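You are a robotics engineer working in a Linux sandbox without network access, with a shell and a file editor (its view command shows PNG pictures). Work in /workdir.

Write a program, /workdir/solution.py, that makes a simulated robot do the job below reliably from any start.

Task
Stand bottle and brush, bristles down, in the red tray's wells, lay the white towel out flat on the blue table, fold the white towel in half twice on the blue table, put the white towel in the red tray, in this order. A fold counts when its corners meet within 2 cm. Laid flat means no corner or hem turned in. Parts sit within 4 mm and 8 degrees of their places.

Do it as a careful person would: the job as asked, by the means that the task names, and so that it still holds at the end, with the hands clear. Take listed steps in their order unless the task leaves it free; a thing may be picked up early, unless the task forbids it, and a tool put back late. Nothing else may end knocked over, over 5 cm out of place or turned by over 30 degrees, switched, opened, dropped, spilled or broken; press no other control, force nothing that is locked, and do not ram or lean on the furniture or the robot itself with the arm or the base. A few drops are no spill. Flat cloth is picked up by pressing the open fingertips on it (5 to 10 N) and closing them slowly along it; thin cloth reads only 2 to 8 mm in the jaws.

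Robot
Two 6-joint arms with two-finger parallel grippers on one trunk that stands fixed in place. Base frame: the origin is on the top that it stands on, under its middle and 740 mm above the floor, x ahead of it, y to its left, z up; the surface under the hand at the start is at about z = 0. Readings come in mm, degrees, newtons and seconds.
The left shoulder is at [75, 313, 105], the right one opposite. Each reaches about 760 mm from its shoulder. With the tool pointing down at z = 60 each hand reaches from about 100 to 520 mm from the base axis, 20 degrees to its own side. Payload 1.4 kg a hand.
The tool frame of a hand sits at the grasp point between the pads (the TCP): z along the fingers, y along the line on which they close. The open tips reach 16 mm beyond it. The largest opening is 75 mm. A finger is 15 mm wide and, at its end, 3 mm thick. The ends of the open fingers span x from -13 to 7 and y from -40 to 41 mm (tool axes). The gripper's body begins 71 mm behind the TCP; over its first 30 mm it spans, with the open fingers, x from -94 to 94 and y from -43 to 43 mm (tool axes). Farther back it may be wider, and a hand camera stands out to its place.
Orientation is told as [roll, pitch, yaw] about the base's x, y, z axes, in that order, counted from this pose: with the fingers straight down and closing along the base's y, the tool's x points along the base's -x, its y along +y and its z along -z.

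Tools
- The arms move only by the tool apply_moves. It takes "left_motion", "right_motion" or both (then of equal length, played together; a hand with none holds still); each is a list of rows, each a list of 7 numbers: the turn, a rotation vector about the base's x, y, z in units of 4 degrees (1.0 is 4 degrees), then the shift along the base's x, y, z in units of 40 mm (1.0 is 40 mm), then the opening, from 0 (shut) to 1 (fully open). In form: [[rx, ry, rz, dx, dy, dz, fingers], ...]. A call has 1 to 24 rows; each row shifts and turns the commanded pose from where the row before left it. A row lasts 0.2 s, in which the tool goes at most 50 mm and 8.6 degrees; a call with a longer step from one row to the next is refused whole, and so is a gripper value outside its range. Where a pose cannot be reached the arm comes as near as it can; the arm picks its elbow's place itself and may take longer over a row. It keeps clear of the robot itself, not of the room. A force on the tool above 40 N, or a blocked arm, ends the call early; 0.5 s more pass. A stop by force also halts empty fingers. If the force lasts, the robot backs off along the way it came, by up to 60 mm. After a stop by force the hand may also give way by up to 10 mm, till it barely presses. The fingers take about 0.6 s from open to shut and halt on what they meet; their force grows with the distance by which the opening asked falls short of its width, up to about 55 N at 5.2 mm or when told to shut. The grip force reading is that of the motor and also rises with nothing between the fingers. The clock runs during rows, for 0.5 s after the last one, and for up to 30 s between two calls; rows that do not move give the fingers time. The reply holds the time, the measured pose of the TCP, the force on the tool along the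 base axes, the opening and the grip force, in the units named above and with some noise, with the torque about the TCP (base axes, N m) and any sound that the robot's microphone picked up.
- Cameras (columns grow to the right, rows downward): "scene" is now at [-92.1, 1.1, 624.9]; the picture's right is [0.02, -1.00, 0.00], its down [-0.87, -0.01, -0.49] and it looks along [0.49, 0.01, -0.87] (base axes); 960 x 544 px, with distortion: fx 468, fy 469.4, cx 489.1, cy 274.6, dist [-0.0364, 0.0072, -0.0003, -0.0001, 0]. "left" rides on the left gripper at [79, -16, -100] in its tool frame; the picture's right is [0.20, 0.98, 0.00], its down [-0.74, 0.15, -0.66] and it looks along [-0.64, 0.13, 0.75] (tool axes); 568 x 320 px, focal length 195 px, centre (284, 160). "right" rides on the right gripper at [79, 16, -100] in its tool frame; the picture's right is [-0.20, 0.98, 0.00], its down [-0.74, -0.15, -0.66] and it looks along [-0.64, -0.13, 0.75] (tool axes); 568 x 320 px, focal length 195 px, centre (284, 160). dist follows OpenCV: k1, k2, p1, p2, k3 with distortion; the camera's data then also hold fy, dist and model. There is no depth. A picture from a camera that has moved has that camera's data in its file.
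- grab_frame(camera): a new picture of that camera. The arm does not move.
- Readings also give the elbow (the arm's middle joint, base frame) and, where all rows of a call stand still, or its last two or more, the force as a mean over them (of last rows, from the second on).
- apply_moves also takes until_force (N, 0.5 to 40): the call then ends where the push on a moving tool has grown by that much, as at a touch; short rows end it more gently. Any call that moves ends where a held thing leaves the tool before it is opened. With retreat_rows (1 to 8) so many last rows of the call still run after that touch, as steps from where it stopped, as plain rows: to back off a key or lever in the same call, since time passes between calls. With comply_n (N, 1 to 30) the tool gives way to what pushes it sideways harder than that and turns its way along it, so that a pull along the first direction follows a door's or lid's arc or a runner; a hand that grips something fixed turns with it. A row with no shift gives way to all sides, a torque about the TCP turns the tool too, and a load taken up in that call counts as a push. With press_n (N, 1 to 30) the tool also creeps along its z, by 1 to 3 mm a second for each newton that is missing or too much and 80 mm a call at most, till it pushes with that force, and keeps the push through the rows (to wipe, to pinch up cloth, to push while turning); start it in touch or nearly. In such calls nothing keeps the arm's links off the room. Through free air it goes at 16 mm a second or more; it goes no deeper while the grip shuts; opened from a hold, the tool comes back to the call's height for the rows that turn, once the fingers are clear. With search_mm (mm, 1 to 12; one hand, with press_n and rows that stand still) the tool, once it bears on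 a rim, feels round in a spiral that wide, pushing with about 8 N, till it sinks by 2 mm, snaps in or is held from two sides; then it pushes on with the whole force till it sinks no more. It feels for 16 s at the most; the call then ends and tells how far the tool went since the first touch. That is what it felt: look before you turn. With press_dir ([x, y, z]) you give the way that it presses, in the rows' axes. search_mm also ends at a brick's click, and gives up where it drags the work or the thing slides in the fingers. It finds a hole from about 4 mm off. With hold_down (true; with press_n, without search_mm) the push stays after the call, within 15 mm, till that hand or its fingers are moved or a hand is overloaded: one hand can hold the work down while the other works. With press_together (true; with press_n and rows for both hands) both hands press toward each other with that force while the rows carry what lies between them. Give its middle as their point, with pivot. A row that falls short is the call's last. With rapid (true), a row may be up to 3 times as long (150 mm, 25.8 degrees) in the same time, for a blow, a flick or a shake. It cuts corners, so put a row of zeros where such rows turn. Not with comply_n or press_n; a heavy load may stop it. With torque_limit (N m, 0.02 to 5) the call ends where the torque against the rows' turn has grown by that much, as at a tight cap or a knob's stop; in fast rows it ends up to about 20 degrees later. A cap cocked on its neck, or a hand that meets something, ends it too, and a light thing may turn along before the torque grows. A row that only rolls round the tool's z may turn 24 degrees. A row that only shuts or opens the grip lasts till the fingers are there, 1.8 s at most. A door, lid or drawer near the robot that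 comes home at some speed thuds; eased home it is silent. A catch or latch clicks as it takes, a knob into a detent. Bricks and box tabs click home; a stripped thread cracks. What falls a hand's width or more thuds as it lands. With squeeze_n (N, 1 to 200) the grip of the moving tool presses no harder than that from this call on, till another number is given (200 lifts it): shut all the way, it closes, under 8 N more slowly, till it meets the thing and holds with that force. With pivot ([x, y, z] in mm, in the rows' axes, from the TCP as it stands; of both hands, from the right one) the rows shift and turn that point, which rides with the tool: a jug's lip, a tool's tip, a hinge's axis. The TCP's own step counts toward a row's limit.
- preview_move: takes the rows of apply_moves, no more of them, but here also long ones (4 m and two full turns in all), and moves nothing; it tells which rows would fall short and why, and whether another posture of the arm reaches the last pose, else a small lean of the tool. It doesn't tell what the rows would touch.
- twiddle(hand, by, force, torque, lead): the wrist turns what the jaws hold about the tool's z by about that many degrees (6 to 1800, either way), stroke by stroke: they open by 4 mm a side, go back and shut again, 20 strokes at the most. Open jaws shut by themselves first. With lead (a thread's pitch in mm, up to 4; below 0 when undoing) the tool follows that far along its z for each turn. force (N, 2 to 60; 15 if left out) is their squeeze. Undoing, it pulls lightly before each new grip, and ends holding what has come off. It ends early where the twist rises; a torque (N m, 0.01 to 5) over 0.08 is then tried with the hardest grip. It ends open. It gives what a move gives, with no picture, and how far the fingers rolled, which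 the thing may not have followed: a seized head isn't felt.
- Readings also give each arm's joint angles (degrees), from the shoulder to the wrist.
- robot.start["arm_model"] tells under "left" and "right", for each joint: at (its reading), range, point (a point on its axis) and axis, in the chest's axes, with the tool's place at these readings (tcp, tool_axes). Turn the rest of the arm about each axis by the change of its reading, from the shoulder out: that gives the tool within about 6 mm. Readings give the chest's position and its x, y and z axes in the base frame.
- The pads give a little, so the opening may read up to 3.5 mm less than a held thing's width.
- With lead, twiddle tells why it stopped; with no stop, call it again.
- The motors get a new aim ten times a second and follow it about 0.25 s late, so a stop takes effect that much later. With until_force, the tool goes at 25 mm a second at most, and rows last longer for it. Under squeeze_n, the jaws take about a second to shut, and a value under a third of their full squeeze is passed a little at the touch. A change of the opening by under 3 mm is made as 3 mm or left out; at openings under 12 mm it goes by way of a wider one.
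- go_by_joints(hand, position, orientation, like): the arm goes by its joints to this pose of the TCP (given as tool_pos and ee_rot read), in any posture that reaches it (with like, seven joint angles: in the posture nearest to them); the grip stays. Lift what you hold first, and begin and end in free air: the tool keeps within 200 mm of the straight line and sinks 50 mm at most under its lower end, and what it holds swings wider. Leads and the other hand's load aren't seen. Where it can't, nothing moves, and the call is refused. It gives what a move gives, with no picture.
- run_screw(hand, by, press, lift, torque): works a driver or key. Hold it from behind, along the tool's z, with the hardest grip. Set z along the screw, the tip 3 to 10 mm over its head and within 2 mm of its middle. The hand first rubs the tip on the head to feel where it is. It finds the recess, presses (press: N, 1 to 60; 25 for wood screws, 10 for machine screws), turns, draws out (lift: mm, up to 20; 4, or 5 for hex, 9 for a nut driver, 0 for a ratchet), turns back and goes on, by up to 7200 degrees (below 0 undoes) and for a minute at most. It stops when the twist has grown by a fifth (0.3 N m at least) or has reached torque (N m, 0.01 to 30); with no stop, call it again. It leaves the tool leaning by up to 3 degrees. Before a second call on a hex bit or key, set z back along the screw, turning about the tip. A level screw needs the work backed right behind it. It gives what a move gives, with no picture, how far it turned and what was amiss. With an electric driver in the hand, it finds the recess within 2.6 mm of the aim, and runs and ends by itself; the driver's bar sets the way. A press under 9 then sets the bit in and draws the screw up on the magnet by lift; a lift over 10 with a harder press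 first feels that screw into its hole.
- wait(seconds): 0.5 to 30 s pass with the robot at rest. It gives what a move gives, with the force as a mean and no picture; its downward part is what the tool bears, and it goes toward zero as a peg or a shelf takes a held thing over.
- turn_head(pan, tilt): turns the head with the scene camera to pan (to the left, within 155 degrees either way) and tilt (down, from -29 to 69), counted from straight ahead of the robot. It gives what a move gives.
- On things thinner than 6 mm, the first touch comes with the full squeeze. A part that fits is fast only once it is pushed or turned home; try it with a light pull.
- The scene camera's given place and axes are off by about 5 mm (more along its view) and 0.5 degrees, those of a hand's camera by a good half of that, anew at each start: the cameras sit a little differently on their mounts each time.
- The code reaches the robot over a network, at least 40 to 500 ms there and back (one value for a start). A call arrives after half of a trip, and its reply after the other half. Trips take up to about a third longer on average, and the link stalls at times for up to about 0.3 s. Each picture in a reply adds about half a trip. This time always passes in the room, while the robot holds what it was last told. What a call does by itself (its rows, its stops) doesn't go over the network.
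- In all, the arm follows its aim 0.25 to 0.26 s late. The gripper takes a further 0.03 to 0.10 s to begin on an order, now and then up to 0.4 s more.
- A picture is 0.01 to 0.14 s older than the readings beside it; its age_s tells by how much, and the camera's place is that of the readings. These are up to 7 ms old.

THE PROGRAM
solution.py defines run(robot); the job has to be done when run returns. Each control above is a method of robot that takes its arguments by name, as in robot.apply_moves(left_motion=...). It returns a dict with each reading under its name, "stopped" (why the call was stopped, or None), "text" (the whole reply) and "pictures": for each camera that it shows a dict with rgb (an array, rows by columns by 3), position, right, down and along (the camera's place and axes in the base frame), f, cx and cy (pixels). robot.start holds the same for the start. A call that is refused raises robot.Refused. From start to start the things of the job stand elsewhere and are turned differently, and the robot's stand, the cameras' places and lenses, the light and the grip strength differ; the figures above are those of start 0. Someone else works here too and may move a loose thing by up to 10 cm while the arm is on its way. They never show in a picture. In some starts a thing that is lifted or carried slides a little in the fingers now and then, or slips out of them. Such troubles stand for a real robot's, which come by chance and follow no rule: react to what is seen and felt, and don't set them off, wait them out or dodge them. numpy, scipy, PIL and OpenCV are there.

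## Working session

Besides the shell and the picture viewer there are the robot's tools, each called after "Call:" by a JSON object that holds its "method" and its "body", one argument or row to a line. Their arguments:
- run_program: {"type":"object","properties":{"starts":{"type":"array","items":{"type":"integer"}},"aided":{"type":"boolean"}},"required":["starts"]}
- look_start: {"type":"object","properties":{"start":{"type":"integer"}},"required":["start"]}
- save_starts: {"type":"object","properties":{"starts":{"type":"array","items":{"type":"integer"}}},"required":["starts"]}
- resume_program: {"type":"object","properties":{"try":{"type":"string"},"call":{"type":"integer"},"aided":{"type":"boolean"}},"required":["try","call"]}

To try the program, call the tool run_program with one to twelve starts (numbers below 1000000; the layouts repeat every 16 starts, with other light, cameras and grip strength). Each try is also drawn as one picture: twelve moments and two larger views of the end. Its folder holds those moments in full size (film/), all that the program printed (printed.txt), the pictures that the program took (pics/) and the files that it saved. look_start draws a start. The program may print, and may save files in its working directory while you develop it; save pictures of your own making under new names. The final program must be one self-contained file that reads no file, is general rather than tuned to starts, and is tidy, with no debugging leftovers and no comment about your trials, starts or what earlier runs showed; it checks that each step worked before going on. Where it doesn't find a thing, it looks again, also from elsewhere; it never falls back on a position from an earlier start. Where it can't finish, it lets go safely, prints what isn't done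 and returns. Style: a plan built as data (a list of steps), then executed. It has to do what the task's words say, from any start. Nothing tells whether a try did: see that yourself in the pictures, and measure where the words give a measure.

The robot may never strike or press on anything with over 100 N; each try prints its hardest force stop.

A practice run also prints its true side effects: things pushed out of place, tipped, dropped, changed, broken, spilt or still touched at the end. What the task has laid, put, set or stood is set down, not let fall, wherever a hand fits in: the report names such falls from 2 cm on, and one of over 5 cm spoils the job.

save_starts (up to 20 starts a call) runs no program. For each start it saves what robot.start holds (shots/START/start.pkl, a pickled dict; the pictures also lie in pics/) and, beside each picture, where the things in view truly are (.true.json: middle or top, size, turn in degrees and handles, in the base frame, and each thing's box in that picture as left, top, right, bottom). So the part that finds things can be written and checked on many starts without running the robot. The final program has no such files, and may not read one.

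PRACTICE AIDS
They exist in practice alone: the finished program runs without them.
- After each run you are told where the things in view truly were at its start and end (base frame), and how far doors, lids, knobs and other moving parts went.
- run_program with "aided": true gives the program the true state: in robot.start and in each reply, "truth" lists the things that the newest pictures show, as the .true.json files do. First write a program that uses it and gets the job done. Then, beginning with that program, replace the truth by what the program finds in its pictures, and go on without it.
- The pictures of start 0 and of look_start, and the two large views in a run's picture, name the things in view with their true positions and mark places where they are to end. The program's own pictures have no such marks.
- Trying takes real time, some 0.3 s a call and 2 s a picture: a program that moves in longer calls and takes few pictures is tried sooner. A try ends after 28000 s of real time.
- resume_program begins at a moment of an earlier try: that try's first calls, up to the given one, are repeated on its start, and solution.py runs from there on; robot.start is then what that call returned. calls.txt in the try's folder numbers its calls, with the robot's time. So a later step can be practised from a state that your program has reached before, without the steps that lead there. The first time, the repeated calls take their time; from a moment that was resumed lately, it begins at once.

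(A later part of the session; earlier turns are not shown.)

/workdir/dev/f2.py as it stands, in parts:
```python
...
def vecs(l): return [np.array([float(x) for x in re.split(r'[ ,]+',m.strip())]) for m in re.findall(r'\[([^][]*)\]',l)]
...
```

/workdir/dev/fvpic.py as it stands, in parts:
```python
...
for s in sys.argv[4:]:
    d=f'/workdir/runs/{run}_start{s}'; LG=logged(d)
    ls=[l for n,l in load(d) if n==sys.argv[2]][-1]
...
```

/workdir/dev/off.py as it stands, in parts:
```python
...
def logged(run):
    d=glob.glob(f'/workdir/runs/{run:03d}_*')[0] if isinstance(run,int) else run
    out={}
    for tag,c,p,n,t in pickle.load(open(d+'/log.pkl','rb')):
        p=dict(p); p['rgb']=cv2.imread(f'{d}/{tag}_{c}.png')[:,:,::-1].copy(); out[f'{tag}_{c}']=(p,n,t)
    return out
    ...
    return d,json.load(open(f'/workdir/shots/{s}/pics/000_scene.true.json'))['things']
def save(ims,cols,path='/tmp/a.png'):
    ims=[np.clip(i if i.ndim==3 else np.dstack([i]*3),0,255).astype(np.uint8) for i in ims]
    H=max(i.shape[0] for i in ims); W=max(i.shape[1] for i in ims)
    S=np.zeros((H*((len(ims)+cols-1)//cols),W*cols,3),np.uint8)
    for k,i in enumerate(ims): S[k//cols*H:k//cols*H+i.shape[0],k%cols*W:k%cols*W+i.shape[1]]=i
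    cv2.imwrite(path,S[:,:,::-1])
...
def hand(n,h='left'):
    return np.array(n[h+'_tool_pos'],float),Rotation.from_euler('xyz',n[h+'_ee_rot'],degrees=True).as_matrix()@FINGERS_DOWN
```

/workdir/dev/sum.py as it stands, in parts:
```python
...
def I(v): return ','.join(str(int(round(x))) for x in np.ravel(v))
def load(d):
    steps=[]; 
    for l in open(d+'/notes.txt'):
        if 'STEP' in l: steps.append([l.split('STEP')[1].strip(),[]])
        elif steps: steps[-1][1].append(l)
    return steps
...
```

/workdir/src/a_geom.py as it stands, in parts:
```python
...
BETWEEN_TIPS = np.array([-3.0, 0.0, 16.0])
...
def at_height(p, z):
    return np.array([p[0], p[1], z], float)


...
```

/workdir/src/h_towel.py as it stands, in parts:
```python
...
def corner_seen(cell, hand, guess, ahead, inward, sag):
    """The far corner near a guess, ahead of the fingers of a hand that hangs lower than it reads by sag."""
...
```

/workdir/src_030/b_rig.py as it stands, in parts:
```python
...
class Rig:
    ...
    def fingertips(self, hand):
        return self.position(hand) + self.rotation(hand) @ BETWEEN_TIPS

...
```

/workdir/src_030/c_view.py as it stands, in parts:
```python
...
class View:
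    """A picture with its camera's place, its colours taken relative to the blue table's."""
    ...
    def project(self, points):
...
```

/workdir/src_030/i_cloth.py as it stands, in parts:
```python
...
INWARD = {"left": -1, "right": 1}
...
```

```bash
cd /workdir && cat src/i_cloth.py
```

```text
# ---------------------------------------------------------------- handling the towel

# The opening to begin with, the inner fingertip's depth from the hem, the fingers' tilt toward the cloth, the push.
Pinch = namedtuple("Pinch", "gap depth tilt force")
FINE_PINCH, FIRM_PINCH = Pinch(32, 17, 17, 4), Pinch(34, 18, 12, 5)
MIDDLING_PINCH, DEEP_PINCH = Pinch(42, 27, 9, 5), Pinch(50, 34, 10, 7)
INWARD = {"left": -1, "right": 1}


def lowest_tip(rotation, gap):
    """How far the lower fingertip lies under the tool's point."""
    return abs(rotation[2, 1]) * gap / 2 - rotation[2] @ BETWEEN_TIPS


def tool_pose(hand, tips, rotation):
    """The pose that has the fingertips at a point, with the rotation or as near to it as the arm allows."""
    rotation = within_reach(hand, tips - rotation @ BETWEEN_TIPS + 8 * UP, rotation)
    return tips - rotation @ BETWEEN_TIPS, rotation


def touch_down(rig, hand, force):
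    rig.nudge({hand: UP * (lowest_tip(rig.rotation(hand), rig.gap[hand]) + 5 - rig.position(hand)[2])},
              pace=6, until_force=12)
    rig.press([hand], force)
    if rig.position(hand)[2] - lowest_tip(rig.rotation(hand), rig.gap[hand]) > 26:
        raise Trouble("the fingers have not come down to the table")


def still_holding(rig, hands):
    if any(rig.opening(hand) < 0.7 for hand in hands):
        raise Trouble("the towel is not in the fingers")


def pinch(cell, hand, towel, spot, aside, inward, yaw, style, hover=30.0, trust=(40, 40), error=0.0):
    """Pinch up the hem at aside from a spot of the outline; gives what seen_by_hand made of that spot.

    The spot is moved by the error already known, then by the hand's own sighting: by trust at most, along the hem
    and across it.
    """
    rig, spot = cell.rig, spot + error
    place = at_height(spot + aside + inward * style.depth / 2, hover + 25)
    outward = level(place - ARM_FOOT[hand])

    def pose(spot, twist):
        rotation = leaned(hand, place + 12 * outward, pointing(facing(yaw + twist), inward, style.tilt),
                          outward - min(outward @ inward, 0) * inward)
        if rotation is None:
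            raise Trouble("the towel is out of reach")
        inner_tip = rotation @ (BETWEEN_TIPS + [0, np.sign(rotation[:, 1] @ inward) * style.gap / 2, 0])
        return at_height(spot + aside + inward * style.depth - turn(-UP * twist) @ inner_tip,
                         hover + lowest_tip(rotation, style.gap)), rotation

    rig.travel({hand: pose(spot, 0)}, gap=style.gap)
    rig.settle({hand: pose(spot, 0)[0]}, 4.0)
    if all(rig.gap.values()):
        still_there(cell, towel)
    seen, twist = seen_by_hand(cell, hand, towel.moved(error), spot)
    spot = spot + sum(way * np.clip((seen - spot) @ way, -most, most) for way, most in zip((left_of(inward), inward), trust))
    rig.go(hand, *pose(spot, twist), pace=20)
    rig.settle({hand: pose(spot, twist)[0]}, 1.5)
    touch_down(rig, hand, style.force)
    SHOW('pressed', [hand])
    count, still = int(style.gap / 8), (0 * UP, 0 * UP)
    closing = [(0 * UP, inward * 0.45 * style.gap / count, style.gap * (1 - row / count)) for row in range(1, count + 1)]
    rig.play({hand: [(*still, style.gap)] * 2 + closing + [(*still, 0)] * 3},
             press_n=style.force, press_dir=[0, 0, -1], squeeze_n=200)
    rig.fingers([hand], 0)
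    rig.lift_off([hand])
    SHOW('pinched', [hand])
    still_holding(rig, [hand])
    return spot, twist


def carry(rig, paths, pace):
    if not rig.move(paths, pace=pace):
        raise Trouble("a hand was stopped while it carried the towel")
    still_holding(rig, paths)


def slide(cell, towel, spots, ways):
    """Press on the cloth at a spot for each hand and slide it along the table."""
    rig, hovers = cell.rig, {}
    for hand, yaw in zip(HANDS, (-120, -45)):
        farther = max(spots[hand], spots[hand] + ways[hand], key=lambda spot: span(spot - ARM_FOOT[hand]))
        hovers[hand] = tool_pose(hand, spots[hand] + 40 * UP, tool_pose(hand, farther + 40 * UP, facing(yaw))[1])
    rig.travel(hovers, gap=16)
    rig.settle({hand: hovers[hand][0] for hand in HANDS}, 4.0)
    still_there(cell, towel)
    for hand in HANDS:
        rig.nudge({hand: UP * (12 - rig.fingertips(hand)[2])}, pace=6, until_force=12)
    rig.press(HANDS, 5)
    SHOW('slide')
    rig.nudge(ways, pace=12, press_n=5, press_dir=[0, 0, -1])
    SHOW('slid'); NOTE('ways', *ways.values())
    rig.lift_off(HANDS)
    rig.shift(HANDS, 40 * UP, pace=20)


def towel_lane(cell):
    """The y of the towel's left and right end where it lies on the blue table, as far from the tray as may be."""
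    right = cell.table[0, 1] + 18
    return {"left": right + TOWEL_LENGTH, "right": right}


def nearest_hem(y):
    """The least x at which the right hand can still work at a hem."""
    return max(172.0, ARM_FOOT["right"][0] + np.sqrt(max(150 ** 2 - (y - ARM_FOOT["right"][1]) ** 2, 0)))


# ---------------------------------------------------------------- laying it flat

def take_long_edge(cell, towel):
    """Pull the towel's left edge straight by its far corner, then take its near corner too."""
    rig = cell.rig
    corner, _, back = towel.corner(heading(45))
    pinch(cell, "right", towel, corner, 40 * back, left_of(back), bearing(-back), DEEP_PINCH, hover=40, trust=(10, 10))
    start = rig.position("right")
    pulled = np.array([615.0, min(start[1], -110.0), 60.0])
    trailing = towel.corner(heading(140))[0]
    trailing = pulled + min(span(trailing - pulled), 385) * level(trailing - pulled)
    edge = -np.degrees(np.arcsin(np.clip((trailing[1] + 220) / 350, 0.5, 0.75)))
    swung = at_height(trailing + 350 * heading(edge), 70)
    carry(rig, {"right": [(start + 25 * UP, rig.rotation("right")), (pulled, facing(0)), (swung, facing(-30))]}, 15)

    for _ in range(5):
        towel = survey_towel(cell, ["left"])
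        corner, _, short_edge = towel.corner(heading(edge + 140))
        crowding = corner[1] + 45 - cell.in_tray([0, -165, 0])[1]
        if crowding > 0:
            carry(rig, {"right": [(rig.position("right") + heading(-62) * (1.6 * crowding + 15), facing(-30))]}, 15)
            continue
        try:
            pinch(cell, "left", towel, corner, 14 * left_of(short_edge), short_edge, bearing(short_edge) + 90, DEEP_PINCH)
            return
        except Trouble:
            rig.withdraw(["left"])
    raise Trouble("the towel's second corner could not be taken")


def take_near_corners(cell, towel, ahead):
    """Pinch both near corners; gives for each hand where it saw its corner, and its twist."""
    sightings = {}
    for hand, aside in zip(HANDS, (-13, 17)):
        for style in (FINE_PINCH, FIRM_PINCH, MIDDLING_PINCH):
            try:
                sightings[hand] = pinch(cell, hand, towel, towel.near[hand], aside * left_of(ahead), ahead,
                                        bearing(ahead) - 90, style)
                break
            except Trouble:
                if cell.rig.gap[hand] or style is MIDDLING_PINCH:
                    raise
                cell.rig.withdraw([hand])
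    return sightings


def lay_towel(cell, margins, lag):
    """Hang the towel up by the held edge and lay it down away from the robot, the left hand behind by lag."""
    rig, lane = cell.rig, towel_lane(cell)
    rows = {hand: lane[hand] + INWARD[hand] * margins[hand] for hand in HANDS}
    nearest = next(x for x in range(185, 300, 5)
                   if leaned("right", np.array([x, rows["right"], 325]), facing(-90)) is not None)
    hung = {"left": np.array([nearest - lag, rows["left"], 325]), "right": np.array([nearest, rows["right"], 325])}

    held = {hand: rig.position(hand) for hand in HANDS}
    yaws = {hand: yaw_of(rig.rotation(hand)) for hand in HANDS}
    first, last = (points["right"] - points["left"] for points in (held, hung))
    centre, goal = held["left"] + first / 2, np.array([340, hung["left"][1] + last[1] / 2, 325])
    paths = {hand: [] for hand in HANDS}
    for share in np.arange(1, 9) / 8:
        half = heading(bearing(first) * (1 - share) + bearing(last) * share) \
            * (span(first) * (1 - share) + span(last) * share) / 2
        point = centre + (goal - centre) * [share, share, share ** 0.6]
        for hand in HANDS:
            paths[hand].append((point + INWARD[hand] * half, facing(yaws[hand] * (1 - share) - 90 * share)))
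    carry(rig, paths, 25)

    def poses(*stations):
        return {hand: [(at_height(hung[hand] + [x, 0, 0], z), facing(-90)) for x, z in stations] for hand in HANDS}

    carry(rig, poses((0, 325)), 25)
    cell.look('scene')
    carry(rig, poses((14, 300), (57, 250), (138, 158), (212, 78), (260, 42), (310, 34)), 16)
    SHOW('laid')
    rig.fingers(HANDS, 45, rows=2)
    rig.shift(HANDS, [22, 0, 5], 70 * UP, pace=14)


def smooth_towel(cell, towel):
    """Draw the towel square and taut by two corners."""
    lane, nearest = towel_lane(cell), min(corner[0] for corner in towel.near.values())
    if nearest > nearest_hem(lane["right"]) + 12:
        corners, outward, x = towel.near, -towel.ahead, np.clip(nearest - 35, nearest_hem(lane["right"]), 220)
    else:
        corners, outward, x = towel.far, towel.ahead, min(max(corner[0] for corner in towel.far.values()) + 25, 525)
    slide(cell, towel, {hand: corners[hand] - 30 * outward + 32 * INWARD[hand] * towel.left for hand in HANDS},
          {hand: np.array([x, lane[hand] - 4 * INWARD[hand], 0]) - corners[hand] for hand in HANDS})


def flatten_towel(cell):
    """Spread a crumpled towel; smooth one that is laid out, or turn it over where smoothing was not enough."""
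    towel = survey_towel(cell)
    if towel.area < 0.78 * TOWEL_LENGTH * TOWEL_WIDTH or towel.lengths().min() < 0.8 * TOWEL_LENGTH:
        take_long_edge(cell, towel)
        lay_towel(cell, {"left": 18, "right": 36}, 55 if cell.rig.opening("left") > 3.9 else 12)
        cell.smoothed = False
    elif towel.is_flat() or not cell.smoothed:
        smooth_towel(cell, towel)
        cell.smoothed = True
    else:
        take_near_corners(cell, towel, towel.ahead)
        lay_towel(cell, {"left": 12, "right": 12}, 5)
        cell.smoothed = False


def towel_lies_flat(cell):
    """Flat, all on the blue table, and with room for a hand between it and the tray."""
    towel = survey_towel(cell)
    NOTE('flat', towel.lengths(), towel.depths(), towel.is_flat(), round(towel.area / TOWEL_LENGTH / TOWEL_WIDTH, 3))
    return towel.is_flat() and over_table(towel.outline, cell.table, 1).all() and abs(bearing(towel.ahead)) < 5 \
        and towel.near["left"][1] < cell.in_tray([0, -165, 0])[1] - 18


# ---------------------------------------------------------------- folding and stowing it

def fold_away(cell):
    """First fold: both hands lay the near corners on the far ones.

    They stop short by the lip that unrolls from the fingers. The upper layer is laid a little to the right,
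    for it comes out longer on the inside of the second fold.
    """
    rig, towel = cell.rig, survey_towel(cell)
    ahead = level(sum(towel.far.values()) - sum(towel.near.values()))
    inward = {hand: INWARD[hand] * left_of(ahead) for hand in HANDS}
    offsets = {"left": 24 * inward["left"] - 14 * ahead, "right": 13 * inward["right"] - 11 * ahead}
    room = min(towel.near["right"][0] - nearest_hem(towel.near["right"][1]), towel.near["left"][0] - 160)
    pull = -ahead * np.clip(room, 8, 85)
    starts, far, twists, sags = {}, {}, {}, dict.fromkeys(HANDS, 0.0)
    for hand, (near, twists[hand]) in take_near_corners(cell, towel, ahead).items():
        starts[hand] = near + (offsets[hand] @ inward[hand]) * inward[hand] + pull
        far[hand] = towel.far[hand] + near - towel.near[hand] + pull
        NOTE('held', hand, rig.fingertips(hand) - near)
    cell.look('scene')

    def arc(*stations):
        return {hand: [tool_pose(hand, at_height(starts[hand] + share * (far[hand] + offsets[hand] - starts[hand]), z + sags[hand]),
                                 facing(bearing(ahead) - 90 + twists[hand])) for share, z in stations] for hand in HANDS}

    def sight():
        """Follow the far corners; gives by how much they were missed."""
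        before = dict(far)
        far.update({hand: corner_seen(cell, hand, far[hand], ahead, inward[hand], sags[hand]) for hand in HANDS})
        return max((far[hand] - before[hand]) @ ahead for hand in HANDS)

    def close_in(share, z):
        carry(rig, arc((share, z)), 10)
        rig.settle({hand: poses[0][0] for hand, poses in arc((share, z)).items()}, 2.0)

    carry(rig, arc((0.0, 16)), 8)
    SHOW('pulled'); cell.look('scene')
    carry(rig, arc((0.08, 45), (0.28, 88), (0.5, 103), (0.7, 84), (0.8, 58), (0.86, 44)), 16)
    sight()
    close_in(0.965, 30)
    if rig.rotation("left")[2, 2] > -0.95:
        rig.nudge({"left": -12 * UP}, pace=6)
        rig.press(["left"], 2)
        sags["left"] = float(np.clip(rig.fingertips("left")[2] - 7, -5, 18))
        NOTE('sag', sags['left'])
        rig.lift_off(["left"], 10)
    sight()
    close_in(1.0, 20)
    if sight() > 5:
        NOTE('chase')
        carry(rig, arc((1.0, 36)), 10)
        close_in(1.0, 20)
    SHOW('over'); NOTE('tips', rig.fingertips('left'), rig.fingertips('right')); cell.look('left'); cell.look('right'); cell.look('scene')
    rig.play({hand: [(0 * UP, 4 * ahead, gap) for gap in (14, 28)] for hand in HANDS})
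    rig.shift(HANDS, 14 * ahead + 6 * UP, 70 * UP, pace=12)


def folded_to(cell, length, depth):
    """Whether the towel's outline is no larger than that of a true fold, nor much smaller."""
    towel = survey_towel(cell)
    NOTE('size', towel.lengths(), towel.depths())
    excess = np.r_[towel.lengths() - length, towel.depths() - depth]
    return bool(np.all((excess > -30) & (excess < 30)))


def draw_strip(cell):
    """Slide the folded strip in line with the tray, with room for a hand between them."""
    towel, lane = survey_towel(cell), towel_lane(cell)
    length, back = towel.lengths().mean(), towel.depths().mean() / 2 - 38
    ends = {hand: (towel.near[hand] + towel.far[hand]) / 2 for hand in HANDS}
    goals = {hand: np.array([cell.tray[0][0] - 3, lane["right"] + length * (hand == "left"), 0]) for hand in HANDS}
    along = level(ends["left"] - ends["right"])
    spots = {hand: ends[hand] + 60 * INWARD[hand] * along + back * left_of(along) for hand in HANDS}
    slide(cell, towel, spots, {hand: goals[hand] + [-back, 60 * INWARD[hand], 0] - spots[hand] for hand in HANDS})


def strip_in_line(cell):
    towel = survey_towel(cell)
    ends = {hand: (towel.near[hand] + towel.far[hand]) / 2 for hand in HANDS}
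    NOTE('in line', *ends.values())
    return all(abs(end[0] - cell.tray[0][0]) < 24 for end in ends.values()) \
        and ends["left"][1] < cell.in_tray([0, -165, 0])[1] - 36 and over_table(towel.outline, cell.table, 0).all()


def fold_across(cell):
    """Second fold: the right hand lays the strip's left end on its right end, crease on crease."""
    rig, towel = cell.rig, survey_towel(cell)
    if towel.lengths().min() < 0.85 * TOWEL_LENGTH:
        raise Trouble("the towel does not lie as a strip")
    across = level(towel.far["right"] + towel.near["right"] - towel.far["left"] - towel.near["left"])
    ahead, grip = left_of(across), 90
    marks, middles = {}, {}
    for hand, outward in (("left", -across), ("right", across)):
        crease = towel.edge(towel.near[hand] + 40 * ahead - 35 * outward, -ahead)
        marks[hand], middles[hand] = (towel.edge(crease + depth * ahead, outward) for depth in (20, grip))

    def pose(tips, twist, tilt):
        return tool_pose("right", tips, pointing(facing(bearing(ahead) + twist), -across, tilt))

    def sight(end, tilt):
        rig.travel({"right": pose(marks[end] + 10 * ahead + 42 * UP, 0, tilt)}, gap=MIDDLING_PINCH.gap)
        seen, twist = seen_by_hand(cell, "right", towel, marks[end])
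        return seen + turn(-UP * twist) @ (middles[end] - marks[end]) - middles[end], twist

    error, last_twist = sight("right", 40)
    target = middles["right"] + error
    error = sight("left", -MIDDLING_PINCH.tilt)[0]
    source, twist = pinch(cell, "right", towel, middles["left"], 0 * UP, across, bearing(ahead), MIDDLING_PINCH,
                          hover=34, trust=(0, 20), error=error)
    start = rig.fingertips("right")
    NOTE('held', start - source); cell.look('scene'); NOTE('grip', grip)

    def arc(*stations):
        return {"right": [pose(at_height(start + share * (target - 6 * ahead - 2 * across - start), z),
                               twist + share * (last_twist - 7 - twist), tilt) for share, z, tilt in stations]}

    carry(rig, arc((0.08, 64, -8), (0.28, 134, 0), (0.5, 166, 15), (0.7, 146, 30), (0.86, 102, 40), (0.94, 58, 40)), 16)
    SHOW('short', ['right']); cell.look('scene')
    shift = target - middles["right"]
    with suppress(Trouble):
        seen = seen_by_hand(cell, "right", towel.moved(shift), marks["right"] + shift + 15 * ahead, beyond=across)[0]
        target = target + np.clip((seen - marks["right"] - shift) @ across, -20, 20) * across
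    carry(rig, arc((1.0, 26, 40)), 10)
    rig.settle({"right": arc((1.0, 26, 40))["right"][0][0]}, 2.0)
    SHOW('over', ['right']); NOTE('tips', rig.fingertips('right'), target); cell.look('right'); cell.look('scene')
    rig.fingers(["right"], 22, rows=2)
    rig.shift(["right"], 25 * across + 15 * UP, 10 * across + 55 * UP, pace=12)


def stow_towel(cell):
    """Take the packet by its crease and draw it over the rim into the tray."""
    rig, towel, gap = cell.rig, survey_towel(cell), 54
    inward = -towel.left
    crease = towel.edge((sum(towel.near.values()) + sum(towel.far.values())) / 4, towel.left)
    rotation = pointing(facing(bearing(towel.ahead)), inward, 63)
    hover = crease - 25 * inward + 25 * UP - rotation @ (BETWEEN_TIPS + [0, gap / 2, 0])
    rig.travel({"left": (hover, rotation)}, gap=gap)
    rig.settle({"left": hover}, 2.5)
    still_there(cell, towel)
    touch_down(rig, "left", 4)
    rig.lift_off(["left"], 2)
    rig.nudge({"left": 22 * inward}, pace=7.5)
    rig.press(["left"], 2, rows=4)
    rig.nudge({"left": 15 * inward + 2 * UP}, pace=5)
    SHOW('under', ['left'])
    rig.play({"left": [(0 * UP, -1.2 * UP * (20 < opening < 46), opening) for opening in (*range(gap - 4, 20, -4), 14, 7, 0, 0)]})
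    rig.lift_off(["left"])
    SHOW('crease', ['left'])
    still_holding(rig, ["left"])

    def pose(y, z, tilt):
        return cell.in_tray([0, y, z]) + cell.tray_shift, pointing(facing(0), heading(-90), tilt)

    first = at_height(rig.position("left") - 30 * inward, 60), pointing(facing(0), inward, 50)
    carry(rig, {"left": [first, pose(-250, 80, 35), pose(-210, 105, 35), pose(-130, 105, 35)]}, 14)
    carry(rig, {"left": [pose(-35, 95, 35), pose(15, 72, 15), pose(47, 46, 0)]}, 14)
    SHOW('stowed', ['left']); cell.look('scene')
    rig.fingers(["left"], 40)
    rig.shift(["left"], 90 * UP + 8 * inward, pace=15)


def towel_in_tray(cell):
    towel = survey_towel(cell)
    outline = (towel.outline - cell.tray[0]) @ cell.tray[1]
    NOTE('in tray', outline.min(0), outline.max(0))
    return bool(np.all((outline[:, :2] > [-110, -172]) & (outline[:, :2] < [125, 110])))
```

```bash
cd /workdir && cat src/h_towel.py src/f_cell.py src/z_plan.py src/c_view.py; cat dev/dbg2.py dev/p4.py; cat /tmp/q.py
```

```text
# ---------------------------------------------------------------- seeing the towel

TOWEL_LENGTH, TOWEL_WIDTH = 420.0, 295.0


class Towel:
    """The towel's outline on the table, clockwise from above, as the scene camera sees it."""

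    def __init__(self, outline):
        outline = outline[::-1] if cv2.contourArea(outline[:, :2].astype(np.float32), True) > 0 else outline
        self.outline = along_loop(outline, outline[:, :2], 1.0)[0]
        flat = self.outline[:, :2].astype(np.float32)
        self.area = cv2.contourArea(flat)
        self.ahead = heading(wrapped(cv2.minAreaRect(flat)[2], 90))
        self.left = left_of(self.ahead)
        self.far, self.near = ({hand: self.corner(way * self.ahead + side * self.left)[0]
                                for hand, side in zip(HANDS, (1, -1))} for way in (1, -1))

    def corner(self, direction):
        """The outline's outermost point toward a direction, and the ways along the outline from it."""
        index = int(np.argmax(self.outline @ direction))
        run = lambda steps: np.take(self.outline, index + steps, 0, mode="wrap")
        return (at_height(run(0), 0), *(level(run(way * 110) - run(way * 20)) for way in (1, -1)))

    def edge(self, inside, direction):
        """Where the outline lies from a point within it toward a direction."""
        offsets = self.outline - at_height(inside, self.outline[0, 2])
        beside = (abs(offsets @ left_of(direction)) < 12) & (offsets @ direction > 0)
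        if not beside.any():
            raise Trouble("the towel has not the shape that it should have")
        return at_height(inside, 0) + direction * np.median(offsets[beside] @ direction)

    def moved(self, shift):
        return Towel(self.outline + shift)

    def lengths(self):
        """From left to right, at the near and at the far edge."""
        return np.array([span(row["left"] - row["right"]) for row in (self.near, self.far)])

    def depths(self):
        """From near to far, at the left and at the right end."""
        return np.array([span(self.far[hand] - self.near[hand]) for hand in HANDS])

    def is_flat(self):
        """A turned-in corner or hem, or a ruck, shortens a side or takes from the area."""
        return (self.area > 0.957 * TOWEL_LENGTH * TOWEL_WIDTH and max(np.ptp(self.lengths()), np.ptp(self.depths())) < 20
                and 0.95 < self.depths().min() / self.lengths().max() * TOWEL_LENGTH / TOWEL_WIDTH < 1.1)


def find_towel(view, table, arms=()):
    """The largest white patch on the table; arms are points along the upper arms, which are white too."""
    white = view.mask("white") * (view.light > 0.25)
    for point in arms:
        radius = 42 * view.focal[0] / max((point - view.origin) @ view.axes[2], 100)
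        cv2.circle(white, tuple(int(pixel) for pixel in view.project(point)), int(radius), 0, -1)
    points = grid(table[0] + [40, 2], table[1] + [25, 0], 1.0, 5)
    bright = cv2.morphologyEx((sample(white, view.project(points)) > 0.5).astype(np.uint8), cv2.MORPH_OPEN, np.ones((5, 5)))
    padded = cv2.morphologyEx(np.pad(bright, 20), cv2.MORPH_CLOSE, cv2.getStructuringElement(cv2.MORPH_ELLIPSE, (17, 17)))
    patches = blobs(padded[20:-20, 20:-20], 8000)
    if not patches:
        return None
    contour = max(cv2.findContours(patches[0].astype(np.uint8), cv2.RETR_EXTERNAL, cv2.CHAIN_APPROX_NONE)[0], key=len)
    contour = cv2.approxPolyDP(contour, 1.0, True)[:, 0]
    return Towel(points[contour[:, 1], contour[:, 0]])


def survey_towel(cell, hands=HANDS):
    """The towel as it is seen with these hands parked."""
    cell.park(hands)
    arms = [point for hand in hands for point in np.linspace(ARM_FOOT[hand] + 105 * UP, cell.rig.now[hand + "_elbow"], 20)]
    return cell.survey(lambda view: find_towel(view, cell.table, arms), "towel", park=False)


def still_there(cell, towel):
    """Make sure that the bare table does not show where the towel lay."""
    view, ways = cell.look("scene"), np.roll(towel.outline, -12, 0) - np.roll(towel.outline, 12, 0)
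    inside = towel.outline[None] - 9 * np.array([left_of(level(way)) for way in ways])
    bare = sample(view.mask("table") * (1 - view.mask("white")) * (view.light > -0.35), view.project(inside))
    NOTE('still there', round(float(bare.mean()), 3))
    if bare.mean() > 0.12:
        raise Trouble("the towel has been moved")


def corner_seen(cell, hand, guess, ahead, inward, sag):
    """The far corner near a guess, ahead of the fingers of a hand that hangs lower than it reads by sag."""
    view, points = cell.look(hand), grid(guess - 50, guess + 50, 0.5, 4 + sag)
    fingers = view.on_plane(view.project(cell.rig.fingertips(hand)), 4 + sag)
    white = (sample(view.mask("white"), view.project(points)) > 0.5) & ((points - fingers) @ ahead > 2)
    within = np.linalg.norm((points - guess - 28 * inward + 8 * ahead)[..., :2], axis=2) < 20
    patches = blobs(cv2.morphologyEx(white.astype(np.uint8), cv2.MORPH_OPEN, np.ones((3, 3))), 300)
    if not patches:
        return guess
    cloth = points[max(patches, key=lambda patch: (patch & within).sum())]
    corner = at_height(cloth[np.argmax(cloth @ (ahead - inward))], 0)
    NOTE('corner', hand, guess, corner - guess)
    return corner if abs(corner - guess).max() < 45 else guess


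def seen_by_hand(cell, hand, towel, spot, beyond=None):
    """Where a spot of the towel's outline lies for a hand, and by how much that hand must turn to be true to it.

    The hand's picture is matched with the outline; with beyond, only what lies that way from the fingertips.
    """
    view, half, slack = cell.look(hand), 70, 40
    marks = view.mask("white") - view.mask("table") * (1 - view.mask("white"))
    around = grid(spot - half - slack, spot + half + slack - 0.5, 1.0, 0)
    known = np.where(over_table(around, cell.table, 4), -1, around[..., 1] < cell.table[0, 1] - 14).astype(np.float32)
    cv2.fillPoly(known, [np.round(towel.outline[:, :2] - around[0, 0, :2]).astype(np.int32)], 1)
    window = grid((-half, -half), (half, half), 1.0, 4)
    steps = -grid((-slack, -slack), (slack + 1, slack + 1), 1.0, 0)
    seen = spot
    for _ in range(2):
        fits = []
        for twist in range(-10, 11, 2):
            points = seen + window @ turn(UP * twist).T
            weight = np.exp(-np.sum(window[..., :2] ** 2, 2) / 2 / 34 ** 2)
            if beyond is not None:
                weight *= (points - view.on_plane(view.project(cell.rig.fingertips(hand)), 4)) @ beyond > 8
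            patch = (sample(marks, view.project(points)) * weight).astype(np.float32)
            match = cv2.matchTemplate(known, patch, cv2.TM_CCORR) / (abs(patch).sum() + 1e-6)
            places = seen + steps @ turn(UP * twist).T
            merit = match - 3e-5 * np.sum((places - spot) ** 2, 2) - 1e-4 * twist ** 2
            best = np.unravel_index(np.argmax(merit), merit.shape)
            fits.append((merit[best], match[best], places[best], twist))
        _, agreement, seen, twist = max(fits, key=lambda fit: fit[0])
    NOTE('hand sees', hand, spot, seen - spot, twist, round(agreement, 2))
    if agreement < 0.72:
        raise Trouble("the towel is not where it was")
    tool = at_height(cell.rig.position(hand), 0)
    return tool + turn(-UP * twist) @ (seen - tool), twist


# ---------------------------------------------------------------- the workplace

class Cell:
    """The robot with its cameras, and what it has last seen of the table and the tray."""

    def __init__(self, robot):
        self.robot, self.rig = robot, Rig(robot)
        self.camera_offsets = {hand: camera_offset(View(robot.start["pictures"][hand]), self.rig.position(hand),
                                                   self.rig.rotation(hand), self.rig.opening(hand)) for hand in HANDS}
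        self.table = self.tray = None
        self.head = None
        self.smoothed = False
        self.tray_shift = np.zeros(3)

    def look(self, camera):
        picture = self.robot.grab_frame(camera=camera)["pictures"][camera]
        return View(picture, self.rig.rotation(camera) @ self.camera_offsets[camera] if camera in HANDS else 0.0)

    def park(self, hands=HANDS):
        """Swing the arms out to the sides, where they hide nothing."""
        goals = {hand: (ARM_FOOT[hand] + radius * heading(angle) + 190 * UP, facing(angle))
                 for hand, radius, angle in (("left", 350, 92), ("right", 460, -94)) if hand in hands}
        goals = {hand: goal for hand, goal in goals.items() if span(goal[0] - self.rig.position(hand)) > 30}
        if goals:
            self.rig.travel(goals)

    def survey(self, finder, name, park=True):
        """What finder makes of the scene camera's picture; the head turns elsewhere while it finds nothing."""
        if park:
            self.park()
        for head in ((0, 55), (25, 45), (-25, 45), (0, 66)):
            if head != self.head:
                self.robot.turn_head(pan=head[0], tilt=head[1])
                self.head = head
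            view = self.look("scene")
            if self.table is None:
                self.table = find_table(view)
            self.tray = find_tray(view) or self.tray
            found = finder(view) if self.table is not None and self.tray else None
            if found is not None:
                return found
        raise Trouble(f"the {name} is not to be seen")

    def in_tray(self, point):
        return self.tray[0] + self.tray[1] @ point


# ---------------------------------------------------------------- the plan

Step = namedtuple("Step", "name act worked tries")
PLAN = [
    Step("stand the bottle in its well",
         lambda cell: stand_part(cell, "bottle"), lambda cell: part_stands(cell, "bottle"), 5),
    Step("stand the brush in its well",
         lambda cell: stand_part(cell, "brush"), lambda cell: part_stands(cell, "brush"), 5),
    Step("lay the towel out flat", flatten_towel, towel_lies_flat, 8),
    Step("fold the towel in half", fold_away, lambda cell: folded_to(cell, TOWEL_LENGTH, TOWEL_WIDTH / 2), 3),
    Step("draw the folded towel in line with the tray", draw_strip, strip_in_line, 3),
    Step("fold the towel in half again", fold_across, lambda cell: folded_to(cell, TOWEL_LENGTH / 2, TOWEL_WIDTH / 2), 3),
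    Step("put the towel in the tray", stow_towel, towel_in_tray, 3),
]


def let_go(cell):
    """Set down whatever the hands hold, and take them away."""
    rig = cell.rig
    for hand in HANDS:
        if rig.gap[hand] == 0 and rig.opening(hand) > 0.7:
            rig.go(hand, at_height(rig.position(hand), 40), pace=10, until_force=12)
    rig.withdraw(HANDS)


def carry_out(cell, step):
    for _ in range(step.tries):
        try:
            NOTE('STEP', step.act.__name__); _WATCH[0] = step.name.split()[2] if 'stand' in step.name else 'towel'
            step.act(cell)
        except (Trouble, cell.robot.Refused) as trouble:
            print(f"{step.name}: {trouble}"); SHOW('trouble')
            let_go(cell)
        try:
            if step.worked(cell):
                return True
            print('check failed:', step.name)
        except Trouble as trouble:
            print(f"{step.name}: {trouble}")
    return False


def run(robot):
    cell = Cell(robot)
    for index, step in enumerate(PLAN):
        if not carry_out(cell, step):
            print("Not done:", "; ".join(left.name for left in PLAN[index:]))
            break
    NOTE('STEP end'); cell.look('scene')
# ---------------------------------------------------------------- pictures

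class View:
    """A picture with its camera's place, its colours taken relative to the blue table's."""

    def __init__(self, picture, shift=0.0):
        self.rgb = cv2.GaussianBlur(np.asarray(picture["rgb"], np.float32), (0, 0), 0.6)
        self.origin = np.array(picture["position"], float) + shift
        self.axes = np.array([picture["right"], picture["down"], picture["along"]], float)
        self.focal = np.array([picture["f"], picture.get("fy", picture["f"])], float)
        self.centre = np.array([picture["cx"], picture["cy"]], float) - 0.5
        self.distortion = np.array(picture.get("dist", np.zeros(5)), float)

        logs = np.log(self.rgb + 4)
        smooth = cv2.blur(logs, (7, 7)).reshape(-1, 3)
        smooth = smooth[(smooth[:, 1] > 3.6) & (smooth[:, 2] - smooth[:, 1] > -0.1)]
        blueness = smooth[:, 2] - smooth[:, 0]
        table = smooth[blueness > max(np.percentile(blueness, 95) - 0.15, 0.1)] if len(smooth) else smooth
        logs -= np.median(table, 0) if len(table) > 500 else np.float32([4.62, 4.79, 4.92])
        self.red, self.light, self.blue = logs[..., 0] - logs[..., 1], logs[..., 1], logs[..., 2] - logs[..., 1]
        self.colour = np.dstack([self.red, self.blue, 0.4 * self.light])

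    def mask(self, kind):
        red, blue, light = self.red, self.blue, self.light
        if kind == "table":
            found = (abs(red - blue) < 0.2) & (abs(red + blue) < 0.25) & (light > -0.9)
        elif kind == "white":
            found = (red - blue > 0.18) & (red - blue < 0.62) & (red > 0) & (red < 0.33) & (light > -0.35)
        elif kind == "red":
            found = (red > 0.6) & (red + blue > 0.25)
        elif kind == "green":
            found = (red < -0.15) & (blue < -0.3)
        else:
            found = (red > 0.25) & (blue < -0.35) & (red + blue < 0.25)
        return found.astype(np.float32)

    def project(self, points):
        local = (np.asarray(points, float) - self.origin) @ self.axes.T
        depth = np.maximum(local[..., 2], 1.0)
        x, y = local[..., 0] / depth, local[..., 1] / depth
        k1, k2, p1, p2, k3 = self.distortion
        r2 = np.minimum(x * x + y * y, 3.0)
        gain = 1 + r2 * (k1 + r2 * (k2 + r2 * k3))
        bent = [x * gain + 2 * p1 * x * y + p2 * (r2 + 2 * x * x), y * gain + 2 * p2 * x * y + p1 * (r2 + 2 * y * y)]
        return np.stack(bent, -1) * self.focal + self.centre

    def on_plane(self, pixels, z):
        flat = (np.asarray(pixels, float) - self.centre) / self.focal
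        straight = cv2.undistortPoints(flat.reshape(-1, 1, 2), np.eye(3), self.distortion).reshape(flat.shape)
        rays = straight @ self.axes[:2] + self.axes[2]
        return self.origin + rays * (z - self.origin[2]) / np.minimum(rays[..., 2:], -1e-3)

    def shows(self, pixels, margin):
        return np.all((pixels > margin) & (pixels < np.array(self.rgb.shape[1::-1]) - margin), -1)


def sample(image, pixels):
    """Interpolated values of an image at a two-dimensional array of pixels; zero outside it."""
    pixels = np.clip(pixels, -1e4, 1e4).astype(np.float32)
    return cv2.remap(image, pixels[..., 0], pixels[..., 1], cv2.INTER_LINEAR)


def grid(low, high, step, z):
    """Points of a level grid, x along the rows and y along the columns."""
    x, y = np.meshgrid(np.arange(low[0], high[0], step), np.arange(low[1], high[1], step))
    return np.dstack([x, y, np.full(x.shape, float(z))])



# ---- development hooks
import pickle as _pk, builtins as _bi
np.set_printoptions(suppress=True, precision=1, linewidth=200)
_LOG=[]; _F=[None]; _RIG=[None]
def NOTE(*a):
    if _F[0] is None: _F[0]=open('notes.txt','w')
    _bi.print(f"{_RIG[0].now['clock']:6.1f}",*a,file=_F[0],flush=True)
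def SHOW(tag,hs=HANDS):
    n=_RIG[0].now
    NOTE(tag,*[f"{h[0].upper()} {n[h+'_tool_pos']} {n[h+'_ee_rot']} F{n[h+'_contact_force']} o{n[h+'_opening']} g{n[h+'_finger_force']}" for h in hs],(n['stopped'] or '')[:60],*[v for k,v in n.items() if 'reach' in k])
def _look(self,camera):
    r=self.robot.grab_frame(camera=camera); p=r['pictures'][camera]
    t=r.get('truth'); t=t if isinstance(t,list) or t is None else t['things']
    tag=f'{len(_LOG):03d}'
    cv2.imwrite(f'{tag}_{camera}.png',p['rgb'][:,:,::-1])
    q={k:v for k,v in p.items() if k!='rgb'}
    if camera in HANDS: q['position']=np.array(q['position'])+self.rig.rotation(camera) @ self.camera_offsets[camera]
    _LOG.append((tag,camera,q,{k:v for k,v in self.rig.now.items() if k not in('pictures','text')},t))
    _pk.dump(_LOG,open('log.pkl','wb'))
    self.truth=t; o=''
    for x in t or []:
        if 'towel' in x['name'] and _WATCH[0]=='towel': o+=f" {np.array(x['own_corners']).astype(int).tolist()} top {x['top_z']} open {x['lies_open']}"
        elif _WATCH[0] in x['name']: o+=f" {x['centre']} yaw {x.get('yaw')} tilt {x.get('tilt')}"
    NOTE('look',tag,camera,o)
    return View(dict(q,rgb=p['rgb']))
_WATCH=['bottle']
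Cell.look=_look
_init=Rig.__init__
def _init2(self,robot): _init(self,robot); _RIG[0]=self
Rig.__init__=_init2
_play=Rig.play
def _play2(self,steps,**k):
    ok=_play(self,steps,**k)
    if not ok: SHOW('CUT',list(steps))
    return ok
Rig.play=_play2
exec(open('dev/off.py').read())
exec(open('/workdir/dev/f2.py').read().split('for run in')[0])
NOTE=lambda *a:None
class C: pass
n_=0
for run in ('030','031','032'):
  for d in sorted(glob.glob(f'/workdir/runs/{run}_start*')):
    s=d.split('start')[1]; LG=logged(d)
    for n,ls in load(d):
        if n=='fold_away' and any(' over ' in l for l in ls):
            a=looks(ls)[0][0]; order=np.argsort(a[:,0]); far=sorted(order[2:],key=lambda i:-a[i,1])
            for k,h in enumerate(HANDS):
                L=[l for l in ls if ' look ' in l and l.split()[3]==h][-3:]; K=[vecs(l) for l in ls if 'corner '+h in l]
                if len(K)<2: continue
                g=K[0][0]; o=[]; t=[]
                for j,l in enumerate(L):
                    p,nw,_=LG[l.split()[2]+'_'+h]; c=C(); c.look=lambda h:View(p); c.rig=C(); c.rig.fingertips=lambda h:hand(nw,h)[0]+hand(nw,h)[1]@BETWEEN_TIPS
                    sag=([float(l.split()[-1]) for l in ls if ' sag ' in l]+[0])[0] if h=='left' and j else 0
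                    g2=corner_seen(c,h,g,np.array([1.,0,0]),np.array([0,INWARD[h],0.]),sag); o.append((g2-g)[:2]); g=g2; t.append(cs(l)[0][far[k],:2])
                e1=o[1]-(t[1]-t[0]); e2=o[2]-(t[2]-t[1]); n_+=1
                if abs(o[0]-K[0][1][:2]).max()>2 or abs(e2).max()>3 or not o[2].any(): print(run,s,h,*map(I,o),'old',I(K[0][1][:2]),I(K[1][1][:2]),'resid',I(e1),I(e2))
            break
print(n_)
```

```bash
cd /workdir && cat dev/f2.py | head -60; cat dev/pr4.py; python3 - <<'E'
exec(open('/workdir/dev/f2.py').read().split('for run in')[0])
d=glob.glob('/workdir/runs/031_start23')[0]
for n,ls in load(d):
    if n=='fold_away':
        for l in ls: print(l[:170].rstrip())
        break
E
```

```text
import sys,re,glob,ast,numpy as np
exec(open('/workdir/dev/sum.py').read().split('run=sys.argv')[0])
def vecs(l): return [np.array([float(x) for x in re.split(r'[ ,]+',m.strip())]) for m in re.findall(r'\[([^][]*)\]',l)]
for run in sys.argv[1:]:
  for d in sorted(glob.glob(f'/workdir/runs/{run}_start*'),key=lambda d:int(d.split('start')[1])):
    for n,ls in load(d):
        if n=='fold_across' and any(' over ' in l for l in ls):
            L=[c[0] for c in looks(ls)]; g=[l.split()[-1] for l in ls if ' grip ' in l]
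            a,p,o,e=L[0],L[-3],L[-2],L[-1]
            hs=[vecs(l)[1] for l in ls if 'hand sees' in l]; tw=[l.split()[-2] for l in ls if 'hand sees' in l]
            print(d.split('/')[-1],g,opens(ls,'pinched'),opens(ls,'over'),'eL',I((a[3]-a[2])[:2]),'pinch c2',I(p[2]-a[2]),'c3',I(p[3]-a[3]),'c1',I((p[1]-a[1])[:2]),'| over c1',I((o[1]-a[1])[:2]),'c2',I(o[2]-o[1]),'c3',I(o[3]-o[1]),'| end c1',I((e[1]-o[1])[:2]),'c2',I(e[2]-e[1]),'c3',I(e[3]-e[1]),'tw',*tw)
            break
exec(open('dev/off.py').read())
exec(open('/workdir/dev/f2.py').read().split('for run in')[0])
NOTE=lambda *a:None
class C: pass
rows={h:[] for h in HANDS}
for run in sys.argv[1].split(','):
  for d in sorted(glob.glob(f'/workdir/runs/{run}_start*'),key=lambda d:int(d.split('start')[1])):
    s=d.split('start')[1]; LG=logged(d)
    for n,ls in load(d):
        if n=='fold_away' and any(' over ' in l for l in ls):
            e=looks(ls)[-1][0]; a=looks(ls)[0][0]; o=looks(ls)[-2][0]
            order=np.argsort(a[:,0]); near=sorted(order[:2],key=lambda i:-a[i,1]); far=sorted(order[2:],key=lambda i:-a[i,1])
            for k,h in enumerate(HANDS):
                L=[l for l in ls if ' look ' in l and l.split()[3]==h]
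                tag=L[-1].split()[2]+'_'+h; p,nw,t=LG[tag]; pos,R=hand(nw,h); tips=pos+R@BETWEEN_TIPS
                sag=([float(l.split()[-1]) for l in ls if ' sag ' in l]+[0])[0] if h=='left' else 0
                c=C(); c.look=lambda h:View(p); g=sum(vecs([l for l in ls if 'corner '+h in l][-1]))
                cor=corner_seen(c,h,g,level(np.array([1,-INWARD[h],0.])),sag)
                er=e[near[k]]-e[far[k]]; ov=o[near[k]]-o[far[k]]; mv=(o-cs(L[-2])[0])[far[k]]
                rows[h].append((er[0],f"{run} {s}{h[0]} err {I(er[:2])} ov {I(ov)} third {I((cor-g)[:2])} tips-corner {I((tips-cor))} botmoved {I(mv[:2])} sag {sag:.0f} read-true {I((cor-o[far[k]])[:2])} rot {I(nw[h+'_ee_rot'])}"))
            break
for h in HANDS:
    for r in sorted(rows[h]): print(r[1])
 191.6 look 026 scene  [[204, -523, 3], [503, -520, 5], [509, -106, 3], [214, -102, 3]] top 9.0 open 1.0
 203.9 look 027 scene  [[204, -523, 3], [503, -520, 5], [509, -106, 3], [214, -102, 3]] top 9.0 open 1.0
 203.9 still there 0.0
 203.9 look 028 left  [[204, -523, 3], [503, -520, 5], [509, -106, 3], [214, -102, 3]] top 9.0 open 1.0
 203.9 hand sees left [212.  -94.1   0. ] [  1.4 -18.1   0. ] -2 0.95
 210.5 pressed L [211.1, -121.0, 23.8] [9.9, -0.4, -91.5] F[1.6, -3.4, 4.7] o31.6 g0.0
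 210.5 look 029 left  [[204, -523, 3], [503, -520, 5], [509, -106, 3], [214, -102, 3]] top 9.0 open 1.0
 210.5 pspot [ 213.6 -112.     0. ] [1. 0. 0.]
 215.3 pinched L [226.1, -121.7, 31.7] [10.6, -1.2, -91.6] F[0.4, 0.5, 1.2] o2.4 g45.8
 219.0 look 030 right  [[203, -521, 3], [502, -520, 5], [504, -103, 3], [231, -104, 13]] top 13.0 open 1.0
 219.0 hand sees right [ 202.  -511.5    0. ] [7. 5. 0.] 0 0.89
 227.0 pressed R [210.8, -493.8, 19.0] [9.8, 0.2, -89.6] F[-0.6, -0.5, 6.3] o32.4 g0.0
 227.0 look 031 right  [[203, -521, 3], [502, -520, 5], [504, -103, 3], [231, -103, 13]] top 13.0 open 1.0
 227.0 pspot [ 209.  -506.5    0. ] [1. 0. 0.]
 232.5 pinched R [222.6, -488.8, 27.3] [9.4, 1.3, -89.7] F[-1.7, 1.4, -2.0] o1.6 g37.6
 232.5 held left [ 15.5 -12.8  14.9]
 232.5 held right [16.3 15.1 11.5]
 232.5 look 032 scene  [[215, -511, 3], [499, -522, 5], [504, -103, 3], [231, -104, 13]] top 21.0 open 0.99
 234.7 pulled L [191.1, -130.8, 31.6] [1.5, -1.6, -92.2] F[0.9, -0.2, 1.4] o2.4 g45.6 R [182.6, -492.7, 33.3] [0.7, 0.2, -89.8] F[1.0, 1.7, -1.9] o1.6 g38.2
 234.7 look 033 scene  [[171, -516, 12], [463, -530, 5], [482, -109, 3], [197, -112, 13]] top 26.0 open 0.99
 240.0 look 034 left  [[425, -514, 42], [465, -530, 5], [479, -109, 3], [407, -121, 26]] top 59.0 open 0.6
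 240.0 corner left [ 477.7 -115.4    0. ] [ 14.5 -10.    0. ]
 240.0 look 035 right  [[425, -514, 42], [465, -530, 5], [479, -109, 3], [407, -121, 26]] top 59.0 open 0.6
 240.0 corner right [ 479.  -501.8    0. ] [-14.  -16.5   0. ]
 249.0 sag 15.954845682373548
 250.6 look 036 left  [[450, -524, 22], [465, -530, 5], [481, -109, 3], [470, -132, 26]] top 39.0 open 0.53
 250.6 corner left [ 492.2 -125.4    0. ] [-16.  22.   0.]
 250.6 look 037 right  [[450, -524, 22], [465, -530, 5], [481, -109, 3], [470, -132, 26]] top 39.0 open 0.53
 250.6 corner right [ 465.  -518.3    0. ] [ 0.5 -3.   0. ]
 253.8 over L [456.7, -118.7, 48.8] [24.0, -21.9, -96.6] F[2.0, -3.6, -0.7] o2.4 g46.3 R [455.2, -509.7, 37.0] [0.1, -0.5, -90.0] F[-2.1, 2.0, 0.3] o1.6 g38.5
 253.8 tips [ 462.2 -127.6   36.4] [ 455.2 -512.8   21. ]
 253.8 look 038 left  [[466, -525, 14], [466, -530, 3], [481, -109, 3], [461, -109, 26]] top 38.0 open 0.51
 253.8 look 039 right  [[466, -525, 14], [466, -530, 3], [481, -109, 3], [461, -109, 26]] top 38.0 open 0.51
 253.8 look 040 scene  [[466, -525, 14], [466, -530, 3], [481, -109, 3], [461, -109, 26]] top 38.0 open 0.51
 265.7 look 041 scene  [[467, -529, 11], [466, -530, 3], [481, -109, 3], [481, -118, 17]] top 21.0 open 0.51
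 265.7 size [423.8 423.4] [135.  142.4]
```

```bash
cd /workdir && cat dev/off.py && cat > /tmp/q2.py <<'E'
exec(open('dev/off.py').read())
exec(open('/workdir/dev/f2.py').read().split('for run in')[0])
NOTE=lambda *a:None
class C: pass
rows=[]
for spec in sys.argv[1:]:
    run,s,h=spec.split(':'); h={'l':'left','r':'right'}[h]
    d=f'/workdir/runs/{run}_start{s}'; LG=logged(d)
    for n,ls in load(d):
        if n=='fold_away' and any(' over ' in l for l in ls):
            L=[l for l in ls if ' look ' in l and l.split()[3]==h][-3:]; K=[vecs(l) for l in ls if 'corner '+h in l]
            g=K[0][0]; row=[]
            for j,l in enumerate(L):
                p,nw,_=LG[l.split()[2]+'_'+h]; c=C(); c.look=lambda h:View(p); c.rig=C(); c.rig.fingertips=lambda h:hand(nw,h)[0]+hand(nw,h)[1]@BETWEEN_TIPS
                sag=([float(l.split()[-1]) for l in ls if ' sag ' in l]+[0])[0] if h=='left' and j else 0
                g2=corner_seen(c,h,g,np.array([1.,0,0]),np.array([0,INWARD[h],0.]),sag)
                v=View(p); im=np.ascontiguousarray(p['rgb'][:,:,::-1]).copy()
                for q,col in ((at_height(g,4+sag),(0,0,255)),(at_height(g2,4+sag),(0,200,0)),(c.rig.fingertips(h),(255,0,255))):
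                    cv2.circle(im,tuple(int(x) for x in v.project(q)),4,col,1)
                o=v.project(at_height(g2,4+sag)); cv2.line(im,tuple(int(x) for x in o),tuple(int(x) for x in v.project(at_height(g2,4+sag)+[20,0,0])),(0,255,255),1)
                cv2.putText(im,f'{spec} {I((g2-g)[:2])}',(5,15),0,.5,(0,0,0),1)
                row.append(im[20:300,100:500]); cv2.putText(row[-1],f'{spec} {I((g2-g)[:2])}',(5,15),0,.5,(0,0,255),1); g=g2
            rows.append(np.hstack(row)); break
cv2.imwrite('/tmp/a.png',np.vstack(rows))
E
python3 /tmp/q2.py 031:23:l 031:24:l 032:39:l 032:40:l && python3 /tmp/q.py
```

```text
import sys,pickle,json,glob,os
NOTE=print
for f in sorted(os.path.basename(x)[:-3] for x in glob.glob('/workdir/src/[a-y]_*.py')):
    if os.path.exists(f'/workdir/src/{f}.py'): exec(open(f'/workdir/src/{f}.py').read())
np.set_printoptions(suppress=True, precision=1, linewidth=200)
def logged(run):
    d=glob.glob(f'/workdir/runs/{run:03d}_*')[0] if isinstance(run,int) else run
    out={}
    for tag,c,p,n,t in pickle.load(open(d+'/log.pkl','rb')):
        p=dict(p); p['rgb']=cv2.imread(f'{d}/{tag}_{c}.png')[:,:,::-1].copy(); out[f'{tag}_{c}']=(p,n,t)
    return out
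def shot(s):
    d=pickle.load(open(f'/workdir/shots/{s}/start.pkl','rb'))
    return d,json.load(open(f'/workdir/shots/{s}/pics/000_scene.true.json'))['things']
def save(ims,cols,path='/tmp/a.png'):
    ims=[np.clip(i if i.ndim==3 else np.dstack([i]*3),0,255).astype(np.uint8) for i in ims]
    H=max(i.shape[0] for i in ims); W=max(i.shape[1] for i in ims)
    S=np.zeros((H*((len(ims)+cols-1)//cols),W*cols,3),np.uint8)
    for k,i in enumerate(ims): S[k//cols*H:k//cols*H+i.shape[0],k%cols*W:k%cols*W+i.shape[1]]=i
    cv2.imwrite(path,S[:,:,::-1])
def overlay(view,items,box=None,k=2):
    im=cv2.resize(view.rgb,None,fx=k,fy=k,interpolation=cv2.INTER_CUBIC).copy()
    for shape,p,R in items:
        for q in (view.project(shape.edges(view,p,R)[0])+.5)*k-.5:
            if abs(q).max()<1e4: im[int(np.clip(round(q[1]),0,im.shape[0]-1)),int(np.clip(round(q[0]),0,im.shape[1]-1))]=(255,255,0)
    return im if box is None else im[box[1]*k:box[3]*k,box[0]*k:box[2]*k]
def tru(t,n):
    x=[q for q in t if n in q['name']]
    return x[-1] if x else None
def hand(n,h='left'):
    return np.array(n[h+'_tool_pos'],float),Rotation.from_euler('xyz',n[h+'_ee_rot'],degrees=True).as_matrix()@FINGERS_DOWN
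030 11 left -10,0 -14,16 -2,10 old -10,0 -16,20 resid -12,10 -4,6
030 2 left -11,7 1,0 6,0 old -13,10 2,-2 resid 1,0 0,2
030 3 left 11,6 4,-4 2,2 old 11,6 4,-4 resid 4,-4 -4,4
030 7 left 13,0 -10,7 -2,11 old 12,0 -14,27 resid -19,7 2,4
030 7 right 0,0 0,0 0,-2 old 50,-50 50,-50 resid -1,0 -7,-10
030 8 left 6,-9 -6,-6 0,0 old 6,-9 -10,16 resid -8,-8 0,0
030 9 left -5,-7 0,0 0,2 old -6,-6 -1,2 resid 0,0 -4,2
031 18 right 0,0 -13,4 6,8 old 50,-50 -13,4 resid -20,4 3,4
031 23 left 15,-10 0,0 -15,22 old 14,-10 -16,22 resid -2,0 -15,22
031 23 right -14,-17 0,-2 -2,-6 old -14,-16 0,-3 resid 0,-2 -2,-6
031 24 left 0,-1 0,0 -13,18 old 0,-1 -12,14 resid 0,0 -11,12
032 39 left 17,-10 -3,22 0,6 old 14,-7 0,18 resid -27,24 2,6
032 40 left 10,-11 0,0 -10,12 old 10,-11 -12,19 resid 0,-1 -10,12
032 40 right 0,0 0,0 0,0 old 50,-50 50,-50 resid -7,-2 -5,-2
032 47 left -11,3 -2,0 0,0 old -11,3 -2,0 resid -2,0 1,0
64
```

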